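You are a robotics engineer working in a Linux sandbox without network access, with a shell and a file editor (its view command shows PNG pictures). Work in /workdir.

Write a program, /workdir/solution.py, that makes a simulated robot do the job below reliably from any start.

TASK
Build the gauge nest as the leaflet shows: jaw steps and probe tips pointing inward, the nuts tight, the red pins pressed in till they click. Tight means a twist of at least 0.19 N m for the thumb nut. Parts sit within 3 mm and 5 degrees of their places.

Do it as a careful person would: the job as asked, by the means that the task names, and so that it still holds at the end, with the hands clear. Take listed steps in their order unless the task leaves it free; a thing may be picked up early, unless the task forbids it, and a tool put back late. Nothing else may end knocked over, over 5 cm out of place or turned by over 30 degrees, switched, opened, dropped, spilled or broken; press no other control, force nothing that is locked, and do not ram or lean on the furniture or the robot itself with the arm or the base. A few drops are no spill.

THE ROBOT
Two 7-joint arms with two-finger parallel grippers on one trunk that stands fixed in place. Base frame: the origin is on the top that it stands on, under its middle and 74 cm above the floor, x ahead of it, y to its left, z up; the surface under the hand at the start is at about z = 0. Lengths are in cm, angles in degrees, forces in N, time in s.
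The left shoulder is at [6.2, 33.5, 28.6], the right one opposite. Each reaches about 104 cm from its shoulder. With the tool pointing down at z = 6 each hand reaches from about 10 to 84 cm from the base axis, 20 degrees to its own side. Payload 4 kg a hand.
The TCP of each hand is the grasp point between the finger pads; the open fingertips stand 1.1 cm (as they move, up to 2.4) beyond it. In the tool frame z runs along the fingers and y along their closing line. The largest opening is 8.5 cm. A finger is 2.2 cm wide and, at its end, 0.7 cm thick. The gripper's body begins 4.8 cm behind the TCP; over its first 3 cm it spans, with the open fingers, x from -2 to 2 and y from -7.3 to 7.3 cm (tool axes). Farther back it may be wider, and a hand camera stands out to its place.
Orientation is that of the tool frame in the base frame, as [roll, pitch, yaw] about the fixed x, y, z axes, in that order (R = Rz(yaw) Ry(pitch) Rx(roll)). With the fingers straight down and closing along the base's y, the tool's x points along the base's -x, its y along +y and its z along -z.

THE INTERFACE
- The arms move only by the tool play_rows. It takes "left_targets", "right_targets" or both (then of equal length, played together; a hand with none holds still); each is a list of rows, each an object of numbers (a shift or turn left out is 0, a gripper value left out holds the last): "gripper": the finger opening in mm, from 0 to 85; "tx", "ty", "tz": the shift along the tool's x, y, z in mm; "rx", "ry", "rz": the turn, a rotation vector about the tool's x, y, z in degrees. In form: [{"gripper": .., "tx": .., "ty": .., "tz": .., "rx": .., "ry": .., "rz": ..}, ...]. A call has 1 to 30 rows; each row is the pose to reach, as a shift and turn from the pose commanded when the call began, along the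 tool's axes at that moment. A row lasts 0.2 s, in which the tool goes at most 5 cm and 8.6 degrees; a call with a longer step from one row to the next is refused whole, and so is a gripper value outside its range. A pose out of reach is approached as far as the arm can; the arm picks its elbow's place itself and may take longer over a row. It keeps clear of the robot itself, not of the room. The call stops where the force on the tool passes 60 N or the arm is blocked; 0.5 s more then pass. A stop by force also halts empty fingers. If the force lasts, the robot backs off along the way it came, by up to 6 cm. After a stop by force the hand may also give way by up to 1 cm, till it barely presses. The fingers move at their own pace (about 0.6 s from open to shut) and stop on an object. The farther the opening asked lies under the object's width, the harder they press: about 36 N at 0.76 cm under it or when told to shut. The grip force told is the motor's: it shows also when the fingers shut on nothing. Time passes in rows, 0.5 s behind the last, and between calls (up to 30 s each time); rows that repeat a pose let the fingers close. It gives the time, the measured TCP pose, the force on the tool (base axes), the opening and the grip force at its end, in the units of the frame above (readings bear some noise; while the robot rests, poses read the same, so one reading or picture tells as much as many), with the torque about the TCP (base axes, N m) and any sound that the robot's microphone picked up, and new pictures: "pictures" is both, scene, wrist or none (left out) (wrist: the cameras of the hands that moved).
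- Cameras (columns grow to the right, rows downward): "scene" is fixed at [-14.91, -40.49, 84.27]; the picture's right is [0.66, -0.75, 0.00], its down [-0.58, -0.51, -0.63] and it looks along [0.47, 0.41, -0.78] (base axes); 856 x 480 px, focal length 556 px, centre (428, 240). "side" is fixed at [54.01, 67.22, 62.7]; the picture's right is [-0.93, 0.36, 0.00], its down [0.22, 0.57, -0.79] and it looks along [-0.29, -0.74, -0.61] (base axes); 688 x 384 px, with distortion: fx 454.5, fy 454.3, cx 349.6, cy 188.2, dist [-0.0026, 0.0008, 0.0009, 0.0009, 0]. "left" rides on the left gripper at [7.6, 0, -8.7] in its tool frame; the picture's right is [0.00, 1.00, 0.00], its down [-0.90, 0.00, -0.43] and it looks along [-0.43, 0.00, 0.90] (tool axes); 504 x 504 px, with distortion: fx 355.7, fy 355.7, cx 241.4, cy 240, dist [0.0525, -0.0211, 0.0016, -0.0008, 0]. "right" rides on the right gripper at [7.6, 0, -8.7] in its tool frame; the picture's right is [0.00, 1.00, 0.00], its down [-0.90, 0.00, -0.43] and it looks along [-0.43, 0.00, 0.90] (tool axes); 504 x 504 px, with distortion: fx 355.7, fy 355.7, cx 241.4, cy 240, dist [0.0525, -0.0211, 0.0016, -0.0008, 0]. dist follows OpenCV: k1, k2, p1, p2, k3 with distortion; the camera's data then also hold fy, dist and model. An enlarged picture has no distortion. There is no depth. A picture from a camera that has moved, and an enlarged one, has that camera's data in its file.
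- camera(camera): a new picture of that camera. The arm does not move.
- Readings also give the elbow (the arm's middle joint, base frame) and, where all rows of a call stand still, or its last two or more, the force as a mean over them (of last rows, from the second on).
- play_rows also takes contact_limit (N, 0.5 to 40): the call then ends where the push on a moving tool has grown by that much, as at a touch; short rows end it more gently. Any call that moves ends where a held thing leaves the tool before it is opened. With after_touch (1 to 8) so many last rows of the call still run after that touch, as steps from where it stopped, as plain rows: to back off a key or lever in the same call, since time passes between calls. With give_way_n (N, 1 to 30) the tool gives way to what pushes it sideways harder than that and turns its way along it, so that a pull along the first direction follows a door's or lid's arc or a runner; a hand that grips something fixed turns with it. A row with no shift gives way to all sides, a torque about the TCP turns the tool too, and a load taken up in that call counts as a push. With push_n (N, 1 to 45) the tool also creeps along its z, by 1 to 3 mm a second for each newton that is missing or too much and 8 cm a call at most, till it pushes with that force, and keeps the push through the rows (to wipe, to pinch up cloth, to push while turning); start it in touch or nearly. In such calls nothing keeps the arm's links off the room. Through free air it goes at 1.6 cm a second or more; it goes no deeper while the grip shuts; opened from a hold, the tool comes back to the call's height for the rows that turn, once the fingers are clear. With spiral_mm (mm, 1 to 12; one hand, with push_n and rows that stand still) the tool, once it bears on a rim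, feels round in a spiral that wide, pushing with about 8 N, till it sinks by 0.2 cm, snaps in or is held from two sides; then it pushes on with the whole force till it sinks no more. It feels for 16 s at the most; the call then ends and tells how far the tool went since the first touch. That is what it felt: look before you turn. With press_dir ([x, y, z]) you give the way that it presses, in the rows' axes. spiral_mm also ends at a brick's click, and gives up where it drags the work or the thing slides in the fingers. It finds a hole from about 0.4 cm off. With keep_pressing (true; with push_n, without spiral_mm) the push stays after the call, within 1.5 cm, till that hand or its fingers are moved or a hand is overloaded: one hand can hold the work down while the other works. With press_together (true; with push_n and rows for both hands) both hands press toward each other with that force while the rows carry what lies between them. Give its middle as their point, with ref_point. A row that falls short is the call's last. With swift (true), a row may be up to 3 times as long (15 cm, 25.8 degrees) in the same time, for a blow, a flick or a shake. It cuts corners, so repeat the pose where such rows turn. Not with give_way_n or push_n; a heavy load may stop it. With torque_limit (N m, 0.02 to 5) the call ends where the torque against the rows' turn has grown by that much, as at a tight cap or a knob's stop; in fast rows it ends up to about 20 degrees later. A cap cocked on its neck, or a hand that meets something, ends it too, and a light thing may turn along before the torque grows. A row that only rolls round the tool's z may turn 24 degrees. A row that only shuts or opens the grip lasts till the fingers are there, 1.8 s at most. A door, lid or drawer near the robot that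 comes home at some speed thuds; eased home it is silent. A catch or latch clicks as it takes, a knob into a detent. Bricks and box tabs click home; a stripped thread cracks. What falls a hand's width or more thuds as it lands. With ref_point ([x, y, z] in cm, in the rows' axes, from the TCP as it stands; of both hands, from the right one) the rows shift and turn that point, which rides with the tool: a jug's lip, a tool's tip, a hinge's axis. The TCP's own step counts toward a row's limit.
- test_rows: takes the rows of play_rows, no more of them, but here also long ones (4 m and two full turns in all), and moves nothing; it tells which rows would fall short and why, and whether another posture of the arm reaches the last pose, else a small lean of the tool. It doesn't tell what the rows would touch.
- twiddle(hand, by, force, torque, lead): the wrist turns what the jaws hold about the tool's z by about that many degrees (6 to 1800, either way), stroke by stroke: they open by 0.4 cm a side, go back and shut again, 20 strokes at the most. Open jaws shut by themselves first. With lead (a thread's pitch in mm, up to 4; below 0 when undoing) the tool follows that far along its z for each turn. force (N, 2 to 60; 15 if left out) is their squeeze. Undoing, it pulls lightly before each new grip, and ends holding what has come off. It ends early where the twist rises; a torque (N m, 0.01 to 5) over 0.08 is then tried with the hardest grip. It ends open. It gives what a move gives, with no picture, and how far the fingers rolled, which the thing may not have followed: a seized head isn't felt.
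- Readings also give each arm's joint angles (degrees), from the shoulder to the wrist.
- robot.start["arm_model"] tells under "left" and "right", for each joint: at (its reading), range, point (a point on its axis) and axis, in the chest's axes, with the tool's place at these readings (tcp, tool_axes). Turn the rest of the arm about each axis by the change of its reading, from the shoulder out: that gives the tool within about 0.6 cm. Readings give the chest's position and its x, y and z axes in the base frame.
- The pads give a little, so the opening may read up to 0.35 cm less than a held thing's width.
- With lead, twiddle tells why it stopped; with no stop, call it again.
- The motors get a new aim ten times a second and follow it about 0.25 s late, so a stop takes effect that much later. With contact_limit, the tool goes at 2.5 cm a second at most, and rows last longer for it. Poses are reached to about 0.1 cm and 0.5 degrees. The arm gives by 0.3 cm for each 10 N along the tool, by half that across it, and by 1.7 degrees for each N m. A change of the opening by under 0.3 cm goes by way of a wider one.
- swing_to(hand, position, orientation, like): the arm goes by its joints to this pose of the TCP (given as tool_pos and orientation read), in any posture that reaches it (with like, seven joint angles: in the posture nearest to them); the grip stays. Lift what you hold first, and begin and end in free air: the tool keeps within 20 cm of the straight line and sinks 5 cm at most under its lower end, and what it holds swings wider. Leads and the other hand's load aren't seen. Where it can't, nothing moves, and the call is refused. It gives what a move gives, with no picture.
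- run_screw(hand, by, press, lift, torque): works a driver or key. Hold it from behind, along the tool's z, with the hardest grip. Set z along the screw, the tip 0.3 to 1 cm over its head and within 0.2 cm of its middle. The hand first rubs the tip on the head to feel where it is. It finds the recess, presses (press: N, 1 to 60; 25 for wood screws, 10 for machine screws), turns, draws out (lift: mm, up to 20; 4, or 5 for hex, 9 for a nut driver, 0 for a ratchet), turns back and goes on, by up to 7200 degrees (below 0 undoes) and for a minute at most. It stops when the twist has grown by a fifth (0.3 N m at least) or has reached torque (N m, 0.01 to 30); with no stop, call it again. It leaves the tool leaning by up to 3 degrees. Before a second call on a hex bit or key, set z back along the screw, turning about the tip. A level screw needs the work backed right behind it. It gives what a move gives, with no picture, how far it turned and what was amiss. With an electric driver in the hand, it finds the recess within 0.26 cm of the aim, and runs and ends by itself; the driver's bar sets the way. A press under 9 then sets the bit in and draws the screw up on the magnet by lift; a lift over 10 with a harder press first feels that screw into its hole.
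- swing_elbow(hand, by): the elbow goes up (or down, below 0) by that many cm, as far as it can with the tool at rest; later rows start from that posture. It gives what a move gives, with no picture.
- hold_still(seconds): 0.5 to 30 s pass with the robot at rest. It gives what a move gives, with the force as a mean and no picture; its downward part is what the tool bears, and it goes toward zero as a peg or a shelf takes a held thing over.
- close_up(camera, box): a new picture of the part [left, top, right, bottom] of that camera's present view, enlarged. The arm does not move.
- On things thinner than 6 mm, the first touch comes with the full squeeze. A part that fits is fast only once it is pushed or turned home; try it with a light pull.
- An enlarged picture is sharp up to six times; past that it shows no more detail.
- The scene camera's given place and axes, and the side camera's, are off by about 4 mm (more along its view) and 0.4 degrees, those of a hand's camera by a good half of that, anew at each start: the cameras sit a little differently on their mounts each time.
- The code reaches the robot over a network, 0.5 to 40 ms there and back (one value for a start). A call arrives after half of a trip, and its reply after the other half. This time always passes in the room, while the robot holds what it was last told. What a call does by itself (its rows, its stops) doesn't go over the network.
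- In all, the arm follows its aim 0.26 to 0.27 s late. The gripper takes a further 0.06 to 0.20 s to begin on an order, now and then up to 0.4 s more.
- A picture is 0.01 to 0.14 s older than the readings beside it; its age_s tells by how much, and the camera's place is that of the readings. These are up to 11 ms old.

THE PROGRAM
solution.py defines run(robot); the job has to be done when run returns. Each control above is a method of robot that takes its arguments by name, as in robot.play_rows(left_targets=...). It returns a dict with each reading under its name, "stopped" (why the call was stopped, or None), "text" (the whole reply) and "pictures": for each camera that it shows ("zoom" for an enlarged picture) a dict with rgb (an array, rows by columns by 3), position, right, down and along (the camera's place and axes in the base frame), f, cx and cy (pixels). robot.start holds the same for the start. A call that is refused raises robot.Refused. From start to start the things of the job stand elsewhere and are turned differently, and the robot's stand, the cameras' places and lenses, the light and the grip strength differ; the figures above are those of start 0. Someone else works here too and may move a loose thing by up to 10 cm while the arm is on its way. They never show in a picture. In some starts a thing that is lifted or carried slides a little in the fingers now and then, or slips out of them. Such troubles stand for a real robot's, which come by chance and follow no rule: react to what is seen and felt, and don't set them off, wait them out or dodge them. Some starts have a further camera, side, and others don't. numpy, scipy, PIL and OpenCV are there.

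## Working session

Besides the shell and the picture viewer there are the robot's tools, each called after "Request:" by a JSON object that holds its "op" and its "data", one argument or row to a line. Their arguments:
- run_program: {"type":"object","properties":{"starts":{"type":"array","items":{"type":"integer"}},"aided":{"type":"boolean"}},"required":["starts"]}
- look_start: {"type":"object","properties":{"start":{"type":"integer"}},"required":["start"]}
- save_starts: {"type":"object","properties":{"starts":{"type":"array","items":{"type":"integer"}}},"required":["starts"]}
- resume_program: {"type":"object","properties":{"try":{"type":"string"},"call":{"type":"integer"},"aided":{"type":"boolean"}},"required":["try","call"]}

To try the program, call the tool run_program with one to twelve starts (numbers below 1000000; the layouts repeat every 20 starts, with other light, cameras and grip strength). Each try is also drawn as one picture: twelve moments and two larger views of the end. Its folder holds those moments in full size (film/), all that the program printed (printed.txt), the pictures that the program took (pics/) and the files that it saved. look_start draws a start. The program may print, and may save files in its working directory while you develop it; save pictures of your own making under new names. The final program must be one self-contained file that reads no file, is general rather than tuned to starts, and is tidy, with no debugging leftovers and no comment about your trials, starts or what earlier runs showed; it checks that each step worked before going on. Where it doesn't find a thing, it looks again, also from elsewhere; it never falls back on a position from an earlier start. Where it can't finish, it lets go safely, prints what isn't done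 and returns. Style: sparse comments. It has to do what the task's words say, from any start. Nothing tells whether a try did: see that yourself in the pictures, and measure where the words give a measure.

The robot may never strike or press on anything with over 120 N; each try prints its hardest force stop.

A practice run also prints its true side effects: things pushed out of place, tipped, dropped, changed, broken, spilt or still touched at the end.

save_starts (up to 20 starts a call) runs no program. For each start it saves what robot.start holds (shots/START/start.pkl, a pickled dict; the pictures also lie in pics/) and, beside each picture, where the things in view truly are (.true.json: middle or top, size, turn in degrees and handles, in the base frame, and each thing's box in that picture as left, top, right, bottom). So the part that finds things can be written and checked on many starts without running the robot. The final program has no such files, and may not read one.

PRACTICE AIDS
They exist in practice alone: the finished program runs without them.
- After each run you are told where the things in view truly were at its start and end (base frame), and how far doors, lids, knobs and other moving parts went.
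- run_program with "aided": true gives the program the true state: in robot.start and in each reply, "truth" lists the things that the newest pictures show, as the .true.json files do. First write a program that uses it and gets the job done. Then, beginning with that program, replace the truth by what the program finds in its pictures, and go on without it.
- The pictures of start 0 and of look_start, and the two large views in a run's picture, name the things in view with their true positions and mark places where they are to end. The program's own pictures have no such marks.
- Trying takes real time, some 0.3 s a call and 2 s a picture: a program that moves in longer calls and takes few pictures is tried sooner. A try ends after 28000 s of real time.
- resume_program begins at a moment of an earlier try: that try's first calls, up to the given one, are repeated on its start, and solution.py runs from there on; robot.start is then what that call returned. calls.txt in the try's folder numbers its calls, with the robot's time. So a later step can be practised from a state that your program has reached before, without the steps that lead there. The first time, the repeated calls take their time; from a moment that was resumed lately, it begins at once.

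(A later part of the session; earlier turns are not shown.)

Request:
{"op": "run_program", "data": {
  "starts": [0,1,2,3,4,5,6,7,8,9,10,11]
}}

```text
start 0: the program ran to its end; ended at 28 s after 16 calls; force stops 0; side effects: none; picture: runs/009_start0/film.png
truly, at the start (base frame, cm): centring cone middle [42.3, -24.6, 2.6], turned 179.0 degrees; stepped jaw middle [10.9, 6.7, 0.9], turned 46.0 degrees; gauge probe middle [35.5, 5.3, 2.0], turned 60.0 degrees; stepped jaw middle [55.8, -16.2, 0.9], turned 33.0 degrees; gauge probe middle [31.9, 16.2, 2.4], turned 154.0 degrees; stepped jaw middle [16.4, -6.5, 0.9], turned -162.0 degrees; gauge probe middle [21.5, 8.4, 2.0], turned 22.0 degrees; thumb nut middle [12.8, 22.4, 0.9], turned 26.0 degrees; locking pin middle [22.6, -2.0, 1.1], turned 176.0 degrees; thumb nut middle [16.8, -15.3, 0.9], turned -75.0 degrees; locking pin middle [38.3, -2.4, 1.5], turned 128.0 degrees; thumb nut middle [12.4, -23.6, 0.9], turned 26.0 degrees; locking pin middle [27.5, -1.8, 1.5], turned 3.0 degrees; leaflet middle [54.5, 12.8, 13.3], turned -94.0 degrees; pin stand middle [35.5, -11.5, 1.3], turned -90.0 degrees
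truly, at the end (base frame, cm): centring cone middle [42.3, -24.6, 2.6], turned 179.0 degrees; stepped jaw middle [10.9, 6.7, 0.9], turned 46.0 degrees; gauge probe middle [35.5, 5.3, 2.0], turned 60.0 degrees; stepped jaw middle [55.8, -16.2, 0.9], turned 33.0 degrees; gauge probe middle [31.9, 16.2, 2.4], turned 154.0 degrees; stepped jaw middle [16.4, -6.5, 0.9], turned -162.0 degrees; gauge probe middle [21.5, 8.4, 2.0], turned 22.0 degrees; thumb nut middle [12.8, 22.4, 0.9], turned 26.0 degrees; locking pin middle [22.6, -2.0, 1.1], turned 176.0 degrees; thumb nut middle [16.8, -15.3, 0.9], turned -75.0 degrees; locking pin middle [38.3, -2.4, 1.5], turned 128.0 degrees; thumb nut middle [12.4, -23.6, 0.9], turned 26.0 degrees; locking pin middle [27.5, -1.8, 1.5], turned 3.0 degrees; probe rest middle [33.0, 36.5, 1.3], turned -90.0 degrees; pin stand middle [35.5, -11.5, 1.3], turned -90.0 degrees; leaflet middle [54.5, 12.8, 13.3], turned -94.0 degrees
move left [42.    7.38 36.17] err [ 0.09 -0.05  0.02] [ 0.  -0.2  0. ] [20.9, 19.2, -21.5, 74.4, 7.1, 87.5, 138.3] 0.8
move right [ 42.   -30.33  31.  ] err [-0.04  0.05  0.03] [-0.  -0.2 -0. ] [-51.9, 36.5, -94.6, 96.1, 36.6, 87.7, 134.6] 1.7
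swing right [ 38 -42  32] err [-0.01  0.01  0.  ] [-0.21 -0.07  0.27] [-24.   1.   0. 104. -10.  71.  72.] [-30.7, 0.9, -6.4, 104.2, -9.6, 71.4, 71.7] dt 4.9 wall 2.7 None
swing left [34 10 30] err [-0.01  0.07 -0.03] [0.02 0.1  0.18] [ 32.   6.   0. 103. -10.  68.  71.] [26.4, 5.7, -5.3, 102.9, -9.4, 67.9, 70.8] dt 4.1 wall 2.5 None
swing left [26  0 28] err [0.06 0.05 0.  ] [-0.1   0.17 -0.05] [ 59.   6.   0. 107.  -0.  58.   0.] [56.5, 5.7, -1.9, 106.6, -0.1, 57.7, 0.5] dt 4.4 wall 2.9 None
swing left [36 42 30] err [-0.01 -0.02  0.05] [-0.09 -0.03  0.08] [-17.  -5.   0. 114.   0.  61.  -0.] [-13.3, -5.4, 3.4, 113.8, 0.3, 61.5, -0.3] dt 4.0 wall 2.5 None
swing right [ 40 -18  32] err [0.01 0.   0.03] [-0.04  0.09 -0.21] [ 24.  -1.   0. 108.  -0.  59.   0.] [20.3, -1.3, -3.2, 107.3, -0.1, 59.1, 0.2] dt 4.4 wall 2.9 None
swing right [ 24 -14  28] err [-0.07  0.03 -0.01] [0.14 0.   0.13] [ 47.   4.   0. 109.  -0.  77.   0.] [45.5, 3.4, -1.0, 109.3, 0.0, 77.3, 0.2] dt 1.7 wall 1.5 None
swing right [ 30 -38  28] err [ 0.01 -0.02 -0.02] [ 0.14  0.18 -0.05] [-12.   1.   0. 112.  -0.  77.   0.] [13.6, 0.8, 26.3, 112.1, -0.3, 77.4, 1.1] dt 3.3 wall 2.0 None

start 1: the program ran to its end; ended at 37 s after 16 calls; force stops 0; side effects: none; picture: runs/009_start1/film.png
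truly, at the start (base frame, cm): centring cone middle [18.1, -34.1, 2.6], turned -176.0 degrees; stepped jaw middle [43.9, -35.9, 0.9], turned 142.0 degrees; gauge probe middle [31.9, 37.3, 0.8], turned 124.0 degrees; stepped jaw middle [15.6, -9.5, 0.9], turned -136.0 degrees; gauge probe middle [25.5, 27.5, 0.8], turned -31.0 degrees; stepped jaw middle [35.3, -31.8, 0.9], turned 175.0 degrees; gauge probe middle [21.9, 16.6, 0.8], turned -119.0 degrees; thumb nut middle [41.6, -16.6, 0.9], turned 5.0 degrees; locking pin middle [29.7, 10.7, 2.7], turned -84.0 degrees; thumb nut middle [16.9, -20.4, 0.9], turned -118.0 degrees; locking pin middle [50.6, 4.3, 1.1], turned -46.0 degrees; thumb nut middle [24.0, -12.5, 0.9], turned 155.0 degrees; locking pin middle [48.0, 8.5, 1.5], turned -103.0 degrees; leaflet middle [62.6, 11.8, 13.3], turned -91.0 degrees; probe rest middle [41.0, 33.0, 1.3], turned -87.0 degrees; pin stand middle [43.9, -7.3, 1.3], turned -125.0 degrees
truly, at the end (base frame, cm): centring cone middle [18.1, -34.1, 2.6], turned -176.0 degrees; stepped jaw middle [43.9, -35.9, 0.9], turned 142.0 degrees; gauge probe middle [31.9, 37.3, 0.8], turned 124.0 degrees; stepped jaw middle [15.6, -9.5, 0.9], turned -136.0 degrees; gauge probe middle [25.5, 27.5, 0.8], turned -31.0 degrees; stepped jaw middle [35.3, -31.8, 0.9], turned 175.0 degrees; gauge probe middle [21.9, 16.6, 0.8], turned -119.0 degrees; thumb nut middle [41.6, -16.6, 0.9], turned 5.0 degrees; locking pin middle [29.7, 10.7, 2.7], turned -84.0 degrees; thumb nut middle [16.9, -20.4, 0.9], turned -118.0 degrees; locking pin middle [50.6, 4.3, 1.1], turned -46.0 degrees; thumb nut middle [24.0, -12.5, 0.9], turned 155.0 degrees; locking pin middle [48.0, 8.5, 1.5], turned -103.0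 degrees; probe rest middle [41.0, 33.0, 1.3], turned -87.0 degrees; pin stand middle [43.9, -7.3, 1.3], turned -125.0 degrees
move left [42.   13.02 31.  ] err [0.03 0.02 0.1 ] [-0.1 -0.1  0.1] [5.8, 17.1, -31.1, 88.1, 9.0, 77.1, 142.1] 1.0
move right [ 42.   -40.74  31.  ] err [-0.02 -0.06  0.01] [ 0.  -0.2 -0. ] [42.5, 14.8, 70.0, 98.0, -14.5, 76.9, -149.8] 2.2
swing right [ 38 -42  32] err [ 0.    0.03 -0.02] [ 0.07  0.21 -0.26] [-24.   1.   0. 104. -10.  71.  72.] [-8.9, 0.5, 15.9, 104.6, -10.0, 71.8, 71.7] dt 11.8 wall 7.1 None
swing left [34 10 30] err [ 0.03  0.04 -0.03] [ 0.   0.  -0.1] [ 32.   6.   0. 103. -10.  68.  71.] [25.9, 5.8, -5.9, 102.8, -9.3, 67.9, 71.0] dt 4.4 wall 2.9 None
swing left [26  0 28] err [ 0.02  0.05 -0.02] [ 0.14 -0.03 -0.1 ] [ 59.   6.   0. 107.  -0.  58.   0.] [56.6, 5.8, -2.2, 106.6, 0.3, 57.7, 0.0] dt 4.3 wall 2.2 None
swing left [36 42 30] err [-0.03  0.02 -0.01] [ 0.03 -0.1   0.1 ] [-17.  -5.   0. 114.   0.  61.  -0.] [-11.4, -5.5, 5.0, 114.1, 0.6, 61.3, -0.6] dt 4.2 wall 2.2 None
swing right [ 40 -18  32] err [-0.04 -0.04 -0.01] [0.01 0.22 0.12] [ 24.  -1.   0. 108.  -0.  59.   0.] [14.3, -1.1, -8.8, 107.3, -0.6, 59.0, 1.1] dt 4.4 wall 2.6 None
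swing right [ 24 -14  28] err [-0.07 -0.02 -0.03] [-0.2  -0.21  0.1 ] [ 47.   4.   0. 109.  -0.  77.   0.] [42.9, 3.5, -4.0, 109.2, 0.5, 77.3, -0.5] dt 2.1 wall 1.6 None
swing right [ 30 -38  28] err [-0.06 -0.01 -0.05] [ 0.08 -0.12  0.15] [-12.   1.   0. 112.  -0.  77.   0.] [11.0, 0.5, 23.6, 112.4, -0.1, 77.0, 1.0] dt 3.3 wall 1.8 None

start 2: the program ran to its end; ended at 36 s after 16 calls; force stops 0; side effects: none; picture: runs/009_start2/film.png
truly, at the start (base frame, cm): centring cone middle [49.3, -29.1, 2.6], turned -177.0 degrees; stepped jaw middle [17.1, -0.6, 0.9], turned -125.0 degrees; gauge probe middle [43.7, 28.3, 1.2], turned 2.0 degrees; stepped jaw middle [24.5, -36.6, 0.9], turned -39.0 degrees; gauge probe middle [30.0, 16.8, 1.4], turned 73.0 degrees; stepped jaw middle [9.9, -25.4, 0.9], turned 94.0 degrees; gauge probe middle [45.3, 8.1, 1.5], turned 59.0 degrees; thumb nut middle [47.0, -15.3, 0.9], turned -46.0 degrees; locking pin middle [31.5, -20.1, 1.5], turned -89.0 degrees; thumb nut middle [33.5, -36.3, 0.9], turned -122.0 degrees; locking pin middle [40.1, 0.4, 2.7], turned -68.0 degrees; thumb nut middle [56.0, -21.8, 0.9], turned -54.0 degrees; locking pin middle [50.5, -0.5, 1.5], turned -138.0 degrees; leaflet middle [60.9, 3.0, 13.3], turned -90.0 degrees; pin stand middle [40.5, -21.5, 1.3], turned -90.0 degrees
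truly, at the end (base frame, cm): centring cone middle [49.3, -29.1, 2.6], turned -177.0 degrees; stepped jaw middle [17.1, -0.6, 0.9], turned -125.0 degrees; gauge probe middle [43.7, 28.3, 1.2], turned 2.0 degrees; stepped jaw middle [24.5, -36.6, 0.9], turned -39.0 degrees; gauge probe middle [30.0, 16.8, 1.4], turned 73.0 degrees; stepped jaw middle [9.9, -25.4, 0.9], turned 94.0 degrees; gauge probe middle [45.3, 8.1, 1.5], turned 59.0 degrees; thumb nut middle [47.0, -15.3, 0.9], turned -46.0 degrees; locking pin middle [31.5, -20.1, 1.5], turned -89.0 degrees; thumb nut middle [33.5, -36.3, 0.9], turned -122.0 degrees; locking pin middle [40.1, 0.4, 2.7], turned -68.0 degrees; thumb nut middle [56.0, -21.8, 0.9], turned -54.0 degrees; locking pin middle [50.5, -0.5, 1.5], turned -138.0 degrees; probe rest middle [37.0, 31.4, 1.3], turned -108.0 degrees; pin stand middle [40.5, -21.5, 1.3], turned -90.0 degrees
move left [42.    2.05 36.15] err [-0.03  0.06 -0.04] [-0.  -0.1  0. ] [37.6, 22.4, -4.9, 68.5, 1.9, 89.0, 137.9] 0.8
move right [ 42.   -52.28  31.  ] err [-0.07  0.09  0.01] [ 0.  -0.2  0. ] [2.4, 15.6, 40.6, 91.0, -10.5, 77.1, -140.4] 1.8
swing right [ 38 -42  32] err [ 0.01 -0.01 -0.03] [-0.   -0.   -0.29] [-24.   1.   0. 104. -10.  71.  72.] [-11.7, 0.4, 13.0, 104.7, -10.0, 71.5, 71.6] dt 11.3 wall 6.6 None
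swing left [34 10 30] err [ 0.    0.01 -0.01] [ 0.1  -0.02  0.  ] [ 32.   6.   0. 103. -10.  68.  71.] [33.3, 5.5, 2.1, 103.0, -10.1, 68.1, 71.8] dt 4.2 wall 2.9 None
swing left [26  0 28] err [-0.04  0.   -0.04] [ 0.03  0.14 -0.24] [ 59.   6.   0. 107.  -0.  58.   0.] [58.3, 5.8, -0.2, 106.7, -0.2, 57.7, 0.6] dt 4.3 wall 2.8 None
swing left [36 42 30] err [-0.06 -0.01 -0.04] [-0.07 -0.12  0.08] [-17.  -5.   0. 114.   0.  61.  -0.] [-16.0, -5.4, 1.1, 114.1, -0.1, 61.2, 0.3] dt 4.2 wall 2.7 None
swing right [ 40 -18  32] err [0.04 0.   0.  ] [-0.3   0.2   0.34] [ 24.  -1.   0. 108.  -0.  59.   0.] [11.8, -0.9, -11.5, 107.0, -0.3, 59.1, 1.0] dt 4.3 wall 2.8 None
swing right [ 24 -14  28] err [-0.02 -0.01  0.01] [0.   0.   0.25] [ 47.   4.   0. 109.  -0.  77.   0.] [40.1, 3.6, -6.7, 109.0, 0.4, 77.4, -0.2] dt 2.3 wall 1.5 None
swing right [ 30 -38  28] err [ 0.03 -0.03  0.  ] [ 0.06 -0.22  0.15] [-12.   1.   0. 112.  -0.  77.   0.] [8.5, 0.6, 21.0, 112.2, -0.2, 77.1, 0.9] dt 3.3 wall 2.1 None

start 3: the program ran to its end; ended at 28 s after 16 calls; force stops 0; side effects: none; picture: runs/009_start3/film.png
truly, at the start (base frame, cm): centring cone middle [25.9, -39.0, 2.6], turned 93.0 degrees; stepped jaw middle [46.2, -27.8, 0.9], turned -39.0 degrees; gauge probe middle [28.8, 37.1, 0.8], turned -90.0 degrees; stepped jaw middle [22.9, -19.7, 0.9], turned -163.0 degrees; gauge probe middle [44.6, -1.8, 1.1], turned 169.0 degrees; stepped jaw middle [46.9, -13.6, 0.9], turned 104.0 degrees; gauge probe middle [45.3, 38.5, 1.4], turned -156.0 degrees; thumb nut middle [21.2, -4.3, 0.9], turned -32.0 degrees; locking pin middle [17.0, 0.9, 1.5], turned 171.0 degrees; thumb nut middle [14.7, -14.4, 0.9], turned 17.0 degrees; locking pin middle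 [26.8, 12.6, 2.7], turned -130.0 degrees; thumb nut middle [13.7, -30.9, 0.9], turned 176.0 degrees; locking pin middle [19.7, 5.5, 1.5], turned 55.0 degrees; leaflet middle [61.5, 11.9, 13.3], turned -89.0 degrees; pin stand middle [40.5, -16.5, 1.3], turned -90.0 degrees; probe rest middle [38.7, 33.3, 1.3], turned -93.0 degrees
truly, at the end (base frame, cm): centring cone middle [25.9, -39.0, 2.6], turned 93.0 degrees; stepped jaw middle [46.2, -27.8, 0.9], turned -39.0 degrees; gauge probe middle [28.8, 37.1, 0.8], turned -90.0 degrees; stepped jaw middle [22.9, -19.7, 0.9], turned -163.0 degrees; gauge probe middle [44.6, -1.8, 1.1], turned 169.0 degrees; stepped jaw middle [46.9, -13.6, 0.9], turned 104.0 degrees; gauge probe middle [45.3, 38.5, 1.4], turned -156.0 degrees; thumb nut middle [21.2, -4.3, 0.9], turned -32.0 degrees; locking pin middle [17.0, 0.9, 1.5], turned 171.0 degrees; thumb nut middle [14.7, -14.4, 0.9], turned 17.0 degrees; locking pin middle [26.8, 12.6, 2.7], turned -130.0 degrees; thumb nut middle [13.7, -30.9, 0.9], turned 176.0 degrees; locking pin middle [19.7, 5.5, 1.5], turned 55.0 degrees; probe rest middle [38.7, 33.3, 1.3], turned -93.0 degrees; pin stand middle [40.5, -16.5, 1.3], turned -90.0 degrees; leaflet middle [61.5, 11.9, 13.3], turned -89.0 degrees
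move left [42.   10.08 31.  ] err [-0.11 -0.07  0.04] [ 0.1 -0.1  0. ] [7.9, 20.0, -35.0, 85.4, 11.7, 78.3, 136.3] 0.8
move right [ 42.   -28.54  31.  ] err [-0.1  0.  -0.1] [-0.1 -0.3 -0. ] [-49.1, 25.9, -81.3, 96.2, 26.3, 80.3, 144.1] 1.9
swing right [ 38 -42  32] err [0.03 0.   0.01] [ 0.21  0.07 -0.06] [-24.   1.   0. 104. -10.  71.  72.] [-33.3, 1.1, -8.7, 104.0, -9.8, 71.6, 71.6] dt 4.4 wall 3.2 None
swing left [34 10 30] err [0.   0.05 0.01] [ 0.08 -0.11  0.02] [ 32.   6.   0. 103. -10.  68.  71.] [25.8, 5.7, -6.1, 102.9, -9.1, 67.8, 70.7] dt 4.0 wall 2.4 None
swing left [26  0 28] err [0.02 0.   0.01] [ 0.19 -0.12 -0.18] [ 59.   6.   0. 107.  -0.  58.   0.] [57.0, 5.8, -1.9, 106.5, 0.4, 57.8, -0.1] dt 4.3 wall 3.4 None
swing left [36 42 30] err [ 0.   -0.02 -0.02] [ 0.15 -0.16  0.02] [-17.  -5.   0. 114.   0.  61.  -0.] [-14.6, -5.5, 2.0, 114.1, 0.4, 61.2, -0.2] dt 4.0 wall 2.6 None
swing right [ 40 -18  32] err [ 0.02 -0.01  0.03] [ 0.14  0.17 -0.05] [ 24.  -1.   0. 108.  -0.  59.   0.] [19.0, -1.2, -4.3, 107.3, -0.5, 59.0, 0.7] dt 4.4 wall 2.8 None
swing right [ 24 -14  28] err [-0.03 -0.02  0.  ] [-0.07 -0.07  0.07] [ 47.   4.   0. 109.  -0.  77.   0.] [44.3, 3.5, -2.3, 109.1, 0.2, 77.4, 0.0] dt 1.7 wall 1.2 None
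swing right [ 30 -38  28] err [ 0.02  0.03 -0.04] [-0.04 -0.2   0.17] [-12.   1.   0. 112.  -0.  77.   0.] [12.6, 0.5, 25.0, 112.4, -0.1, 77.0, 0.8] dt 3.2 wall 2.2 None

start 4: the program ran to its end; ended at 28 s after 16 calls; force stops 0; side effects: none; picture: runs/009_start4/film.png
truly, at the start (base frame, cm): centring cone middle [15.0, -17.9, 2.6], turned 161.0 degrees; stepped jaw middle [20.9, 6.3, 0.9], turned 58.0 degrees; gauge probe middle [32.5, 35.2, 0.8], turned 175.0 degrees; stepped jaw middle [40.4, -19.4, 0.9], turned 101.0 degrees; gauge probe middle [39.2, 9.9, 2.0], turned -89.0 degrees; stepped jaw middle [52.6, -8.2, 0.9], turned -126.0 degrees; gauge probe middle [31.1, 14.4, 2.2], turned -45.0 degrees; thumb nut middle [43.8, 32.5, 0.9], turned -139.0 degrees; locking pin middle [41.3, 27.9, 1.5], turned -87.0 degrees; thumb nut middle [11.0, -9.3, 0.9], turned 146.0 degrees; locking pin middle [29.1, -11.2, 1.5], turned 101.0 degrees; thumb nut middle [31.7, -2.1, 0.9], turned -110.0 degrees; locking pin middle [22.7, -2.2, 1.5], turned 75.0 degrees; leaflet middle [61.5, 27.5, 13.3], turned -89.0 degrees; pin stand middle [40.5, -6.5, 1.3], turned -90.0 degrees; probe rest middle [38.0, 41.5, 1.3], turned -90.0 degrees
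truly, at the end (base frame, cm): centring cone middle [15.0, -17.9, 2.6], turned 161.0 degrees; stepped jaw middle [20.9, 6.3, 0.9], turned 58.0 degrees; gauge probe middle [32.5, 35.2, 0.8], turned 175.0 degrees; stepped jaw middle [40.4, -19.4, 0.9], turned 101.0 degrees; gauge probe middle [39.2, 9.9, 2.0], turned -89.0 degrees; stepped jaw middle [52.6, -8.2, 0.9], turned -126.0 degrees; gauge probe middle [31.1, 14.4, 2.2], turned -45.0 degrees; thumb nut middle [43.8, 32.5, 0.9], turned -139.0 degrees; locking pin middle [41.3, 27.9, 1.5], turned -87.0 degrees; thumb nut middle [11.0, -9.3, 0.9], turned 146.0 degrees; locking pin middle [29.1, -11.2, 1.5], turned 101.0 degrees; thumb nut middle [31.7, -2.1, 0.9], turned -110.0 degrees; locking pin middle [22.7, -2.2, 1.5], turned 75.0 degrees; probe rest middle [38.0, 41.5, 1.3], turned -90.0 degrees; leaflet middle [61.5, 27.5, 13.3], turned -89.0 degrees; pin stand middle [40.5, -6.5, 1.3], turned -90.0 degrees
move left [42.  17.3 31. ] err [-0.01  0.05  0.05] [-0.  -0.1 -0. ] [-7.1, 16.0, -39.9, 91.2, 10.5, 76.6, 145.8] 0.8
move right [ 41.11 -20.55  35.79] err [ 0.    0.   -0.01] [0. 0. 0.] [-32.2, 20.9, -72.9, 86.7, 20.0, 87.1, 139.4] 1.6
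swing right [ 38 -42  32] err [-0.03 -0.04  0.01] [ 0.14 -0.   -0.07] [-24.   1.   0. 104. -10.  71.  72.] [-31.8, 0.9, -7.0, 104.1, -9.9, 71.6, 71.8] dt 4.1 wall 2.8 None
swing left [34 10 30] err [0.02 0.01 0.01] [-0.02 -0.1   0.02] [ 32.   6.   0. 103. -10.  68.  71.] [27.0, 5.6, -4.7, 102.9, -9.4, 67.8, 70.9] dt 4.5 wall 2.6 None
swing left [26  0 28] err [ 0.01 -0.03  0.  ] [ 0.1  -0.17 -0.08] [ 59.   6.   0. 107.  -0.  58.   0.] [57.8, 5.7, -1.0, 106.7, 0.4, 57.6, -0.1] dt 4.3 wall 2.8 None
swing left [36 42 30] err [0.02 0.02 0.01] [-0.19 -0.06 -0.23] [-17.  -5.   0. 114.   0.  61.  -0.] [-13.0, -5.3, 3.9, 113.8, 0.1, 61.5, 0.3] dt 4.1 wall 2.7 None
swing right [ 40 -18  32] err [ 0.03 -0.02  0.01] [-0.09 -0.04 -0.03] [ 24.  -1.   0. 108.  -0.  59.   0.] [21.2, -1.3, -2.3, 107.4, 0.0, 58.9, 0.2] dt 4.3 wall 2.7 None
swing right [ 24 -14  28] err [-0.03  0.03  0.01] [-0.07 -0.07  0.07] [ 47.   4.   0. 109.  -0.  77.   0.] [45.6, 3.5, -0.9, 109.2, 0.1, 77.4, 0.0] dt 1.8 wall 1.2 None
swing right [ 30 -38  28] err [ 0.01  0.01 -0.03] [0.21 0.06 0.13] [-12.   1.   0. 112.  -0.  77.   0.] [13.7, 0.7, 26.4, 112.2, -0.3, 77.3, 1.2] dt 3.2 wall 2.5 None

start 5: the program ran to its end; ended at 30 s after 16 calls; force stops 0; side effects: none; picture: runs/009_start5/film.png
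truly, at the start (base frame, cm): centring cone middle [23.2, -11.1, 2.6], turned -104.0 degrees; stepped jaw middle [50.4, -6.2, 0.9], turned 126.0 degrees; gauge probe middle [40.6, 29.3, 0.8], turned -52.0 degrees; stepped jaw middle [16.8, 19.6, 0.9], turned -23.0 degrees; gauge probe middle [23.1, 13.9, 2.0], turned -59.0 degrees; stepped jaw middle [6.2, -7.9, 0.9], turned 127.0 degrees; gauge probe middle [23.8, 38.0, 0.8], turned 110.0 degrees; thumb nut middle [16.5, 12.3, 0.9], turned -153.0 degrees; locking pin middle [21.3, -2.0, 1.5], turned 148.0 degrees; thumb nut middle [37.7, -22.4, 0.9], turned 171.0 degrees; locking pin middle [47.3, 15.2, 1.5], turned -109.0 degrees; thumb nut middle [10.0, -17.9, 0.9], turned -67.0 degrees; locking pin middle [46.7, 0.5, 1.5], turned 96.0 degrees; leaflet middle [60.8, 19.5, 13.3], turned -90.0 degrees; probe rest middle [38.0, 41.5, 1.3], turned -90.0 degrees; pin stand middle [40.5, -6.5, 1.3], turned -90.0 degrees
truly, at the end (base frame, cm): centring cone middle [23.2, -11.1, 2.6], turned -104.0 degrees; stepped jaw middle [50.4, -6.2, 0.9], turned 126.0 degrees; gauge probe middle [40.6, 29.3, 0.8], turned -52.0 degrees; stepped jaw middle [16.8, 19.6, 0.9], turned -23.0 degrees; gauge probe middle [23.1, 13.9, 2.0], turned -59.0 degrees; stepped jaw middle [6.2, -7.9, 0.9], turned 127.0 degrees; gauge probe middle [23.8, 38.0, 0.8], turned 110.0 degrees; thumb nut middle [16.5, 12.3, 0.9], turned -153.0 degrees; locking pin middle [21.3, -2.0, 1.5], turned 148.0 degrees; thumb nut middle [37.7, -22.4, 0.9], turned 171.0 degrees; locking pin middle [47.3, 15.2, 1.5], turned -109.0 degrees; thumb nut middle [10.0, -17.9, 0.9], turned -67.0 degrees; locking pin middle [46.7, 0.5, 1.5], turned 96.0 degrees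; probe rest middle [38.0, 41.5, 1.3], turned -90.0 degrees; leaflet middle [60.8, 19.5, 13.3], turned -90.0 degrees; pin stand middle [40.5, -6.5, 1.3], turned -90.0 degrees
move left [42.   32.9  31.05] err [ 0.07 -0.03 -0.02] [0. 0. 0.] [-46.0, 14.9, -58.0, 96.2, 13.1, 76.0, 165.6] 0.8
move right [37.52 -2.73 34.36] err [ 0.    0.   -0.01] [0. 0. 0.] [43.7, 17.2, 0.1, 79.1, 0.0, 83.7, 136.4] 1.5
swing right [ 38 -42  32] err [-0.06  0.   -0.05] [-0.14 -0.14  0.07] [-24.   1.   0. 104. -10.  71.  72.] [-18.8, 0.4, 5.9, 104.8, -9.9, 71.3, 71.9] dt 4.0 wall 2.6 None
swing left [34 10 30] err [ 0.01 -0.01 -0.05] [ 0.07 -0.21  0.04] [ 32.   6.   0. 103. -10.  68.  71.] [26.5, 5.7, -5.5, 102.9, -9.2, 67.7, 70.6] dt 5.5 wall 4.2 None
swing left [26  0 28] err [-0.02 -0.01 -0.03] [ 0.05 -0.08 -0.1 ] [ 59.   6.   0. 107.  -0.  58.   0.] [57.4, 5.7, -1.4, 106.7, 0.3, 57.6, 0.0] dt 4.3 wall 2.9 None
swing left [36 42 30] err [0.   0.02 0.  ] [-0.22  0.04  0.07] [-17.  -5.   0. 114.   0.  61.  -0.] [-12.4, -5.3, 4.4, 113.9, 0.2, 61.6, 0.0] dt 4.1 wall 2.6 None
swing right [ 40 -18  32] err [0.01 0.   0.  ] [-0.17  0.14  0.27] [ 24.  -1.   0. 108.  -0.  59.   0.] [5.3, -0.8, -17.9, 106.9, -0.4, 59.1, 1.0] dt 4.3 wall 2.9 None
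swing right [ 24 -14  28] err [-0.01  0.03  0.04] [-0.07  0.07 -0.05] [ 47.   4.   0. 109.  -0.  77.   0.] [43.6, 3.6, -3.0, 109.0, 0.2, 77.5, -0.1] dt 2.5 wall 1.9 None
swing right [ 30 -38  28] err [ 0.   -0.05  0.01] [ 0.08 -0.12 -0.15] [-12.   1.   0. 112.  -0.  77.   0.] [11.8, 0.6, 24.4, 112.2, -0.2, 77.2, 0.8] dt 3.3 wall 2.5 None

start 6: the program ran to its end; ended at 28 s after 16 calls; force stops 0; side effects: none; picture: runs/009_start6/film.png
truly, at the start (base frame, cm): centring cone middle [34.6, -40.4, 2.6], turned -83.0 degrees; stepped jaw middle [49.3, -18.7, 0.9], turned -41.0 degrees; gauge probe middle [40.3, 1.1, 2.0], turned -95.0 degrees; stepped jaw middle [33.0, -13.7, 0.9], turned -33.0 degrees; gauge probe middle [43.8, 13.3, 1.8], turned -155.0 degrees; stepped jaw middle [12.8, -21.6, 0.9], turned 83.0 degrees; gauge probe middle [47.7, 28.3, 0.8], turned -88.0 degrees; thumb nut middle [10.6, -7.5, 0.9], turned 178.0 degrees; locking pin middle [32.3, -17.4, 1.1], turned 93.0 degrees; thumb nut middle [20.2, -6.7, 0.9], turned 111.0 degrees; locking pin middle [36.1, -22.7, 1.5], turned 76.0 degrees; thumb nut middle [40.7, -3.9, 0.9], turned 110.0 degrees; locking pin middle [23.6, 1.0, 2.7], turned -50.0 degrees; leaflet middle [62.4, 10.8, 13.3], turned -90.0 degrees; pin stand middle [40.5, -16.5, 1.3], turned -90.0 degrees; probe rest middle [38.0, 31.5, 1.3], turned -90.0 degrees
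truly, at the end (base frame, cm): centring cone middle [34.6, -40.4, 2.6], turned -83.0 degrees; stepped jaw middle [49.3, -18.7, 0.9], turned -41.0 degrees; gauge probe middle [40.3, 1.1, 2.0], turned -95.0 degrees; stepped jaw middle [33.0, -13.7, 0.9], turned -33.0 degrees; gauge probe middle [43.8, 13.3, 1.8], turned -155.0 degrees; stepped jaw middle [12.8, -21.6, 0.9], turned 83.0 degrees; gauge probe middle [47.7, 28.3, 0.8], turned -88.0 degrees; thumb nut middle [10.6, -7.5, 0.9], turned 178.0 degrees; locking pin middle [32.3, -17.4, 1.1], turned 93.0 degrees; thumb nut middle [20.2, -6.7, 0.9], turned 111.0 degrees; locking pin middle [36.1, -22.7, 1.5], turned 76.0 degrees; thumb nut middle [40.7, -3.9, 0.9], turned 110.0 degrees; locking pin middle [23.6, 1.0, 2.7], turned -50.0 degrees; probe rest middle [38.0, 31.5, 1.3], turned -90.0 degrees; pin stand middle [40.5, -16.5, 1.3], turned -90.0 degrees
move left [42.   8.6 31. ] err [0.01 0.04 0.  ] [-0.  -0.1  0. ] [12.9, 20.4, -30.3, 84.0, 10.4, 78.3, 136.2] 0.8
move right [ 41.52 -19.77  34.39] err [-0.01  0.01  0.  ] [ 0.  -0.1  0. ] [-25.7, 18.2, -62.2, 88.1, 16.1, 83.4, 142.8] 1.6
swing right [ 38 -42  32] err [-0.03 -0.05 -0.02] [ 0.    0.   -0.09] [-24.   1.   0. 104. -10.  71.  72.] [-31.5, 0.9, -6.8, 104.2, -9.8, 71.5, 71.7] dt 4.3 wall 2.8 None
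swing left [34 10 30] err [-0.02 -0.03  0.02] [-0.02 -0.1   0.02] [ 32.   6.   0. 103. -10.  68.  71.] [29.7, 5.5, -1.9, 103.0, -9.7, 67.9, 71.2] dt 4.0 wall 2.5 None
swing left [26  0 28] err [ 0.   -0.03 -0.07] [ 0.22  0.02 -0.1 ] [ 59.   6.   0. 107.  -0.  58.   0.] [55.6, 6.0, -3.3, 106.5, 0.5, 57.8, -0.2] dt 4.4 wall 2.6 None
swing left [36 42 30] err [ 0.03 -0.02 -0.03] [0.09 0.03 0.12] [-17.  -5.   0. 114.   0.  61.  -0.] [-14.0, -5.3, 2.5, 113.8, 0.4, 61.5, -0.4] dt 4.1 wall 2.4 None
swing right [ 40 -18  32] err [0.04 0.01 0.02] [-0.31 -0.03  0.32] [ 24.  -1.   0. 108.  -0.  59.   0.] [19.9, -1.2, -3.7, 107.3, 0.0, 59.1, 0.5] dt 4.4 wall 2.4 None
swing right [ 24 -14  28] err [-0.04  0.01 -0.01] [ 0.07 -0.07 -0.05] [ 47.   4.   0. 109.  -0.  77.   0.] [45.2, 3.4, -1.3, 109.2, 0.1, 77.3, 0.0] dt 1.9 wall 1.4 None
swing right [ 30 -38  28] err [-0.02 -0.06 -0.02] [-0.14 -0.18  0.19] [-12.   1.   0. 112.  -0.  77.   0.] [13.5, 0.4, 25.9, 112.4, 0.0, 77.0, 0.8] dt 3.2 wall 1.9 None

start 7: the program ran to its end; ended at 29 s after 16 calls; force stops 0; side effects: none; picture: runs/009_start7/film.png
truly, at the start (base frame, cm): centring cone middle [27.3, -12.4, 2.6], turned -83.0 degrees; stepped jaw middle [52.3, -11.4, 0.9], turned -160.0 degrees; gauge probe middle [18.2, 17.9, 1.2], turned -18.0 degrees; stepped jaw middle [9.7, -3.7, 0.9], turned 82.0 degrees; gauge probe middle [25.4, 35.0, 0.8], turned 171.0 degrees; stepped jaw middle [19.9, 1.3, 0.9], turned -12.0 degrees; gauge probe middle [39.2, 32.1, 0.8], turned 125.0 degrees; thumb nut middle [40.3, 5.4, 0.9], turned 24.0 degrees; locking pin middle [26.7, 1.4, 1.5], turned -126.0 degrees; thumb nut middle [53.0, -23.1, 0.9], turned 43.0 degrees; locking pin middle [44.5, -3.2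, 1.5], turned -164.0 degrees; thumb nut middle [37.8, -22.8, 0.9], turned -158.0 degrees; locking pin middle [22.9, 7.7, 1.5], turned -123.0 degrees; leaflet middle [59.2, 14.4, 13.3], turned -85.0 degrees; pin stand middle [40.5, -6.5, 1.3], turned -90.0 degrees; probe rest middle [38.0, 41.5, 1.3], turned -90.0 degrees
truly, at the end (base frame, cm): centring cone middle [27.3, -12.4, 2.6], turned -83.0 degrees; stepped jaw middle [52.3, -11.4, 0.9], turned -160.0 degrees; gauge probe middle [18.2, 17.9, 1.2], turned -18.0 degrees; stepped jaw middle [9.7, -3.7, 0.9], turned 82.0 degrees; gauge probe middle [25.4, 35.0, 0.8], turned 171.0 degrees; stepped jaw middle [19.9, 1.3, 0.9], turned -12.0 degrees; gauge probe middle [39.2, 32.1, 0.8], turned 125.0 degrees; thumb nut middle [40.3, 5.4, 0.9], turned 24.0 degrees; locking pin middle [26.7, 1.4, 1.5], turned -126.0 degrees; thumb nut middle [53.0, -23.1, 0.9], turned 43.0 degrees; locking pin middle [44.5, -3.2, 1.5], turned -164.0 degrees; thumb nut middle [37.8, -22.8, 0.9], turned -158.0 degrees; locking pin middle [22.9, 7.7, 1.5], turned -123.0 degrees; probe rest middle [38.0, 41.5, 1.3], turned -90.0 degrees; steel ring middle [-3.7, -60.4, 37.5], turned -110.0 degrees; leaflet middle [59.2, 14.4, 13.3], turned -85.0 degrees
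move left [39.58 23.46 34.39] err [ 0.01 -0.02  0.  ] [-0.   0.  -0.1] [-42.6, 34.2, -97.9, 92.5, 33.9, 92.3, 124.6] 0.8
move right [36.7  -8.28 35.2 ] err [0. 0. 0.] [0. 0. 0.] [24.9, 12.1, -17.5, 85.1, 3.7, 83.3, 137.6] 1.6
swing right [ 38 -42  32] err [-0.02 -0.02  0.04] [-0.07 -0.21  0.07] [-24.   1.   0. 104. -10.  71.  72.] [-12.7, 0.2, 12.1, 104.8, -10.0, 71.4, 72.2] dt 4.0 wall 2.5 None
swing left [34 10 30] err [ 0.05 -0.04  0.  ] [0.  0.  0.2] [ 32.   6.   0. 103. -10.  68.  71.] [27.5, 5.7, -4.2, 102.9, -9.5, 67.9, 70.9] dt 5.0 wall 3.3 None
swing left [26  0 28] err [-0.04 -0.03  0.04] [-0.09 -0.05 -0.12] [ 59.   6.   0. 107.  -0.  58.   0.] [56.6, 5.6, -2.2, 106.7, 0.2, 57.5, 0.0] dt 4.4 wall 3.1 None
swing left [36 42 30] err [ 0.    0.   -0.02] [-0.23 -0.28 -0.15] [-17.  -5.   0. 114.   0.  61.  -0.] [-13.8, -5.5, 3.2, 114.1, 0.0, 61.2, 0.4] dt 4.1 wall 2.2 None
swing right [ 40 -18  32] err [ 0.    0.   -0.03] [-0.08  0.18 -0.11] [ 24.  -1.   0. 108.  -0.  59.   0.] [10.9, -1.0, -12.4, 107.1, -0.4, 59.1, 0.5] dt 4.3 wall 2.2 None
swing right [ 24 -14  28] err [-0.04  0.04  0.  ] [-0.06 -0.21  0.19] [ 47.   4.   0. 109.  -0.  77.   0.] [39.8, 3.6, -7.2, 109.0, 0.6, 77.3, -0.5] dt 2.3 wall 1.2 None
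swing right [ 30 -38  28] err [ 0.01 -0.04 -0.01] [-0.14 -0.18  0.09] [-12.   1.   0. 112.  -0.  77.   0.] [8.2, 0.6, 20.5, 112.2, 0.0, 77.0, 0.6] dt 3.3 wall 1.9 None

start 8: the program ran to its end; ended at 32 s after 16 calls; force stops 0; side effects: none; picture: runs/009_start8/film.png
truly, at the start (base frame, cm): centring cone middle [42.7, -31.1, 2.6], turned 40.0 degrees; stepped jaw middle [49.1, -18.8, 0.9], turned 81.0 degrees; gauge probe middle [33.7, 0.6, 2.0], turned -49.0 degrees; stepped jaw middle [27.5, -19.1, 0.9], turned 66.0 degrees; gauge probe middle [21.7, 27.6, 0.8], turned 24.0 degrees; stepped jaw middle [28.9, -32.3, 0.9], turned 128.0 degrees; gauge probe middle [47.7, 28.3, 0.8], turned -85.0 degrees; thumb nut middle [16.6, -26.1, 0.9], turned -113.0 degrees; locking pin middle [19.1, 8.2, 1.5], turned 57.0 degrees; thumb nut middle [32.6, -15.1, 0.9], turned -91.0 degrees; locking pin middle [34.9, -26.0, 1.5], turned -69.0 degrees; thumb nut middle [26.1, -12.0, 0.9], turned -84.0 degrees; locking pin middle [21.4, 1.8, 1.5], turned 65.0 degrees; leaflet middle [61.2, 10.1, 13.3], turned -94.0 degrees; probe rest middle [39.0, 28.1, 1.3], turned -107.0 degrees; pin stand middle [40.5, -16.5, 1.3], turned -90.0 degrees
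truly, at the end (base frame, cm): centring cone middle [42.7, -31.1, 2.6], turned 40.0 degrees; stepped jaw middle [49.1, -18.8, 0.9], turned 81.0 degrees; gauge probe middle [33.7, 0.6, 2.0], turned -49.0 degrees; stepped jaw middle [27.5, -19.1, 0.9], turned 66.0 degrees; gauge probe middle [21.7, 27.6, 0.8], turned 24.0 degrees; stepped jaw middle [28.9, -32.3, 0.9], turned 128.0 degrees; gauge probe middle [47.7, 28.3, 0.8], turned -85.0 degrees; thumb nut middle [16.6, -26.1, 0.9], turned -113.0 degrees; locking pin middle [19.1, 8.2, 1.5], turned 57.0 degrees; thumb nut middle [32.6, -15.1, 0.9], turned -91.0 degrees; locking pin middle [34.9, -26.0, 1.5], turned -69.0 degrees; thumb nut middle [26.1, -12.0, 0.9], turned -84.0 degrees; locking pin middle [21.4, 1.8, 1.5], turned 65.0 degrees; probe rest middle [39.0, 28.1, 1.3], turned -107.0 degrees; pin stand middle [40.5, -16.5, 1.3], turned -90.0 degrees
move left [42.   14.72 31.  ] err [0.05 0.06 0.05] [-0.1 -0.1 -0. ] [-1.6, 17.2, -37.9, 89.4, 10.7, 76.9, 142.5] 1.0
move right [ 37.06 -27.2   32.82] err [0. 0. 0.] [0. 0. 0.] [118.6, -32.1, 72.6, 103.0, 30.5, 87.9, 129.9] 1.8
swing right [ 38 -42  32] err [-0.01 -0.08  0.02] [ 0.    0.14 -0.27] [-24.   1.   0. 104. -10.  71.  72.] [-13.3, 0.5, 11.6, 104.5, -9.9, 71.7, 71.7] dt 7.0 wall 4.5 None
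swing left [34 10 30] err [ 0.01 -0.03 -0.02] [ 0.2  -0.03  0.1 ] [ 32.   6.   0. 103. -10.  68.  71.] [27.7, 5.7, -4.2, 102.9, -9.3, 67.9, 70.7] dt 4.3 wall 2.7 None
swing left [26  0 28] err [ 0.02 -0.04 -0.01] [ 0.19 -0.12 -0.18] [ 59.   6.   0. 107.  -0.  58.   0.] [59.0, 5.8, 0.3, 106.6, 0.1, 57.7, 0.3] dt 4.4 wall 2.6 None
swing left [36 42 30] err [ 0.01  0.03 -0.01] [-0.13 -0.25 -0.03] [-17.  -5.   0. 114.   0.  61.  -0.] [-14.3, -5.4, 2.7, 114.0, 0.0, 61.3, 0.3] dt 4.1 wall 2.9 None
swing right [ 40 -18  32] err [0.06 0.   0.  ] [-0.09 -0.04  0.17] [ 24.  -1.   0. 108.  -0.  59.   0.] [10.3, -1.0, -12.8, 107.2, -0.5, 58.8, 1.0] dt 4.4 wall 2.9 None
swing right [ 24 -14  28] err [-0.05  0.04 -0.02] [-0.    0.14 -0.07] [ 47.   4.   0. 109.  -0.  77.   0.] [38.7, 3.8, -8.0, 108.9, 0.4, 77.4, -0.4] dt 2.3 wall 1.5 None
swing right [ 30 -38  28] err [ 0.02 -0.01  0.02] [ 0.08 -0.12 -0.05] [-12.   1.   0. 112.  -0.  77.   0.] [7.2, 0.7, 19.8, 112.1, -0.2, 77.2, 0.8] dt 3.3 wall 2.2 None

start 9: the program ran to its end; ended at 29 s after 16 calls; force stops 0; side effects: none; picture: runs/009_start9/film.png
truly, at the start (base frame, cm): centring cone middle [48.6, -37.4, 2.6], turned -118.0 degrees; stepped jaw middle [24.0, -13.6, 0.9], turned 95.0 degrees; gauge probe middle [27.4, 24.0, 0.8], turned 60.0 degrees; stepped jaw middle [14.0, 1.6, 0.9], turned 26.0 degrees; gauge probe middle [30.1, 11.6, 0.8], turned 43.0 degrees; stepped jaw middle [2.5, -24.3, 0.9], turned 26.0 degrees; gauge probe middle [42.6, 13.0, 0.8], turned -176.0 degrees; thumb nut middle [17.3, -10.7, 0.9], turned 158.0 degrees; locking pin middle [31.8, -32.7, 1.5], turned -127.0 degrees; thumb nut middle [27.7, -21.7, 0.9], turned -30.0 degrees; locking pin middle [43.6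, -9.5, 1.5], turned 15.0 degrees; thumb nut middle [38.9, -16.7, 0.9], turned 12.0 degrees; locking pin middle [37.6, 0.1, 2.7], turned 71.0 degrees; pin stand middle [40.5, -26.5, 1.3], turned -90.0 degrees; leaflet middle [60.3, -5.2, 13.3], turned -84.0 degrees; probe rest middle [38.0, 21.5, 1.3], turned -90.0 degrees
truly, at the end (base frame, cm): centring cone middle [48.6, -37.4, 2.6], turned -118.0 degrees; stepped jaw middle [24.0, -13.6, 0.9], turned 95.0 degrees; gauge probe middle [27.4, 24.0, 0.8], turned 60.0 degrees; stepped jaw middle [14.0, 1.6, 0.9], turned 26.0 degrees; gauge probe middle [30.1, 11.6, 0.8], turned 43.0 degrees; stepped jaw middle [2.5, -24.3, 0.9], turned 26.0 degrees; gauge probe middle [42.6, 13.0, 0.8], turned -176.0 degrees; thumb nut middle [17.3, -10.7, 0.9], turned 158.0 degrees; locking pin middle [31.8, -32.7, 1.5], turned -127.0 degrees; thumb nut middle [27.7, -21.7, 0.9], turned -30.0 degrees; locking pin middle [43.6, -9.5, 1.5], turned 15.0 degrees; thumb nut middle [38.9, -16.7, 0.9], turned 12.0 degrees; locking pin middle [37.6, 0.1, 2.7], turned 71.0 degrees; pin stand middle [40.5, -26.5, 1.3], turned -90.0 degrees; probe rest middle [38.0, 21.5, 1.3], turned -90.0 degrees
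move left [42.    3.   36.15] err [-0.1   0.   -0.09] [ 0.  -0.1  0.1] [36.4, 21.6, -5.4, 69.9, 2.1, 88.6, 138.5] 0.8
move right [ 42.   -28.05  31.  ] err [ 0.11 -0.07 -0.03] [ 0.  -0.3  0. ] [-48.3, 33.4, -90.2, 95.6, 33.7, 85.3, 135.0] 1.8
swing right [ 38 -42  32] err [-0.03  0.04  0.02] [-0.07 -0.07  0.09] [-24.   1.   0. 104. -10.  71.  72.] [-30.8, 0.8, -6.4, 104.2, -9.6, 71.5, 71.6] dt 4.7 wall 3.0 None
swing left [34 10 30] err [0.03 0.01 0.02] [ 0.1  -0.02  0.1 ] [ 32.   6.   0. 103. -10.  68.  71.] [31.6, 5.5, 0.3, 103.0, -9.9, 68.1, 71.5] dt 4.2 wall 3.2 None
swing left [26  0 28] err [0.03 0.01 0.01] [ 0.22  0.02 -0.3 ] [ 59.   6.   0. 107.  -0.  58.   0.] [57.2, 5.9, -1.5, 106.4, 0.2, 57.9, 0.3] dt 4.3 wall 2.9 None
swing left [36 42 30] err [-0.01  0.04 -0.04] [-0.06  0.19 -0.2 ] [-17.  -5.   0. 114.   0.  61.  -0.] [-14.1, -5.2, 2.7, 113.8, 0.3, 61.6, 0.1] dt 4.1 wall 2.2 None
swing right [ 40 -18  32] err [-0.04 -0.03 -0.07] [0.09 0.04 0.12] [ 24.  -1.   0. 108.  -0.  59.   0.] [21.9, -1.5, -1.4, 107.7, -0.3, 58.7, 0.7] dt 4.4 wall 2.1 None
swing right [ 24 -14  28] err [-0.04  0.01  0.01] [-0.07 -0.07  0.07] [ 47.   4.   0. 109.  -0.  77.   0.] [44.9, 3.5, -1.7, 109.2, 0.2, 77.4, 0.0] dt 2.0 wall 1.0 None
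swing right [ 30 -38  28] err [0.   0.02 0.  ] [0.12 0.08 0.15] [-12.   1.   0. 112.  -0.  77.   0.] [13.1, 0.7, 25.6, 112.2, -0.2, 77.3, 1.0] dt 3.3 wall 1.8 None

start 10: the program ran to its end; ended at 37 s after 16 calls; force stops 0; side effects: none; picture: runs/009_start10/film.png
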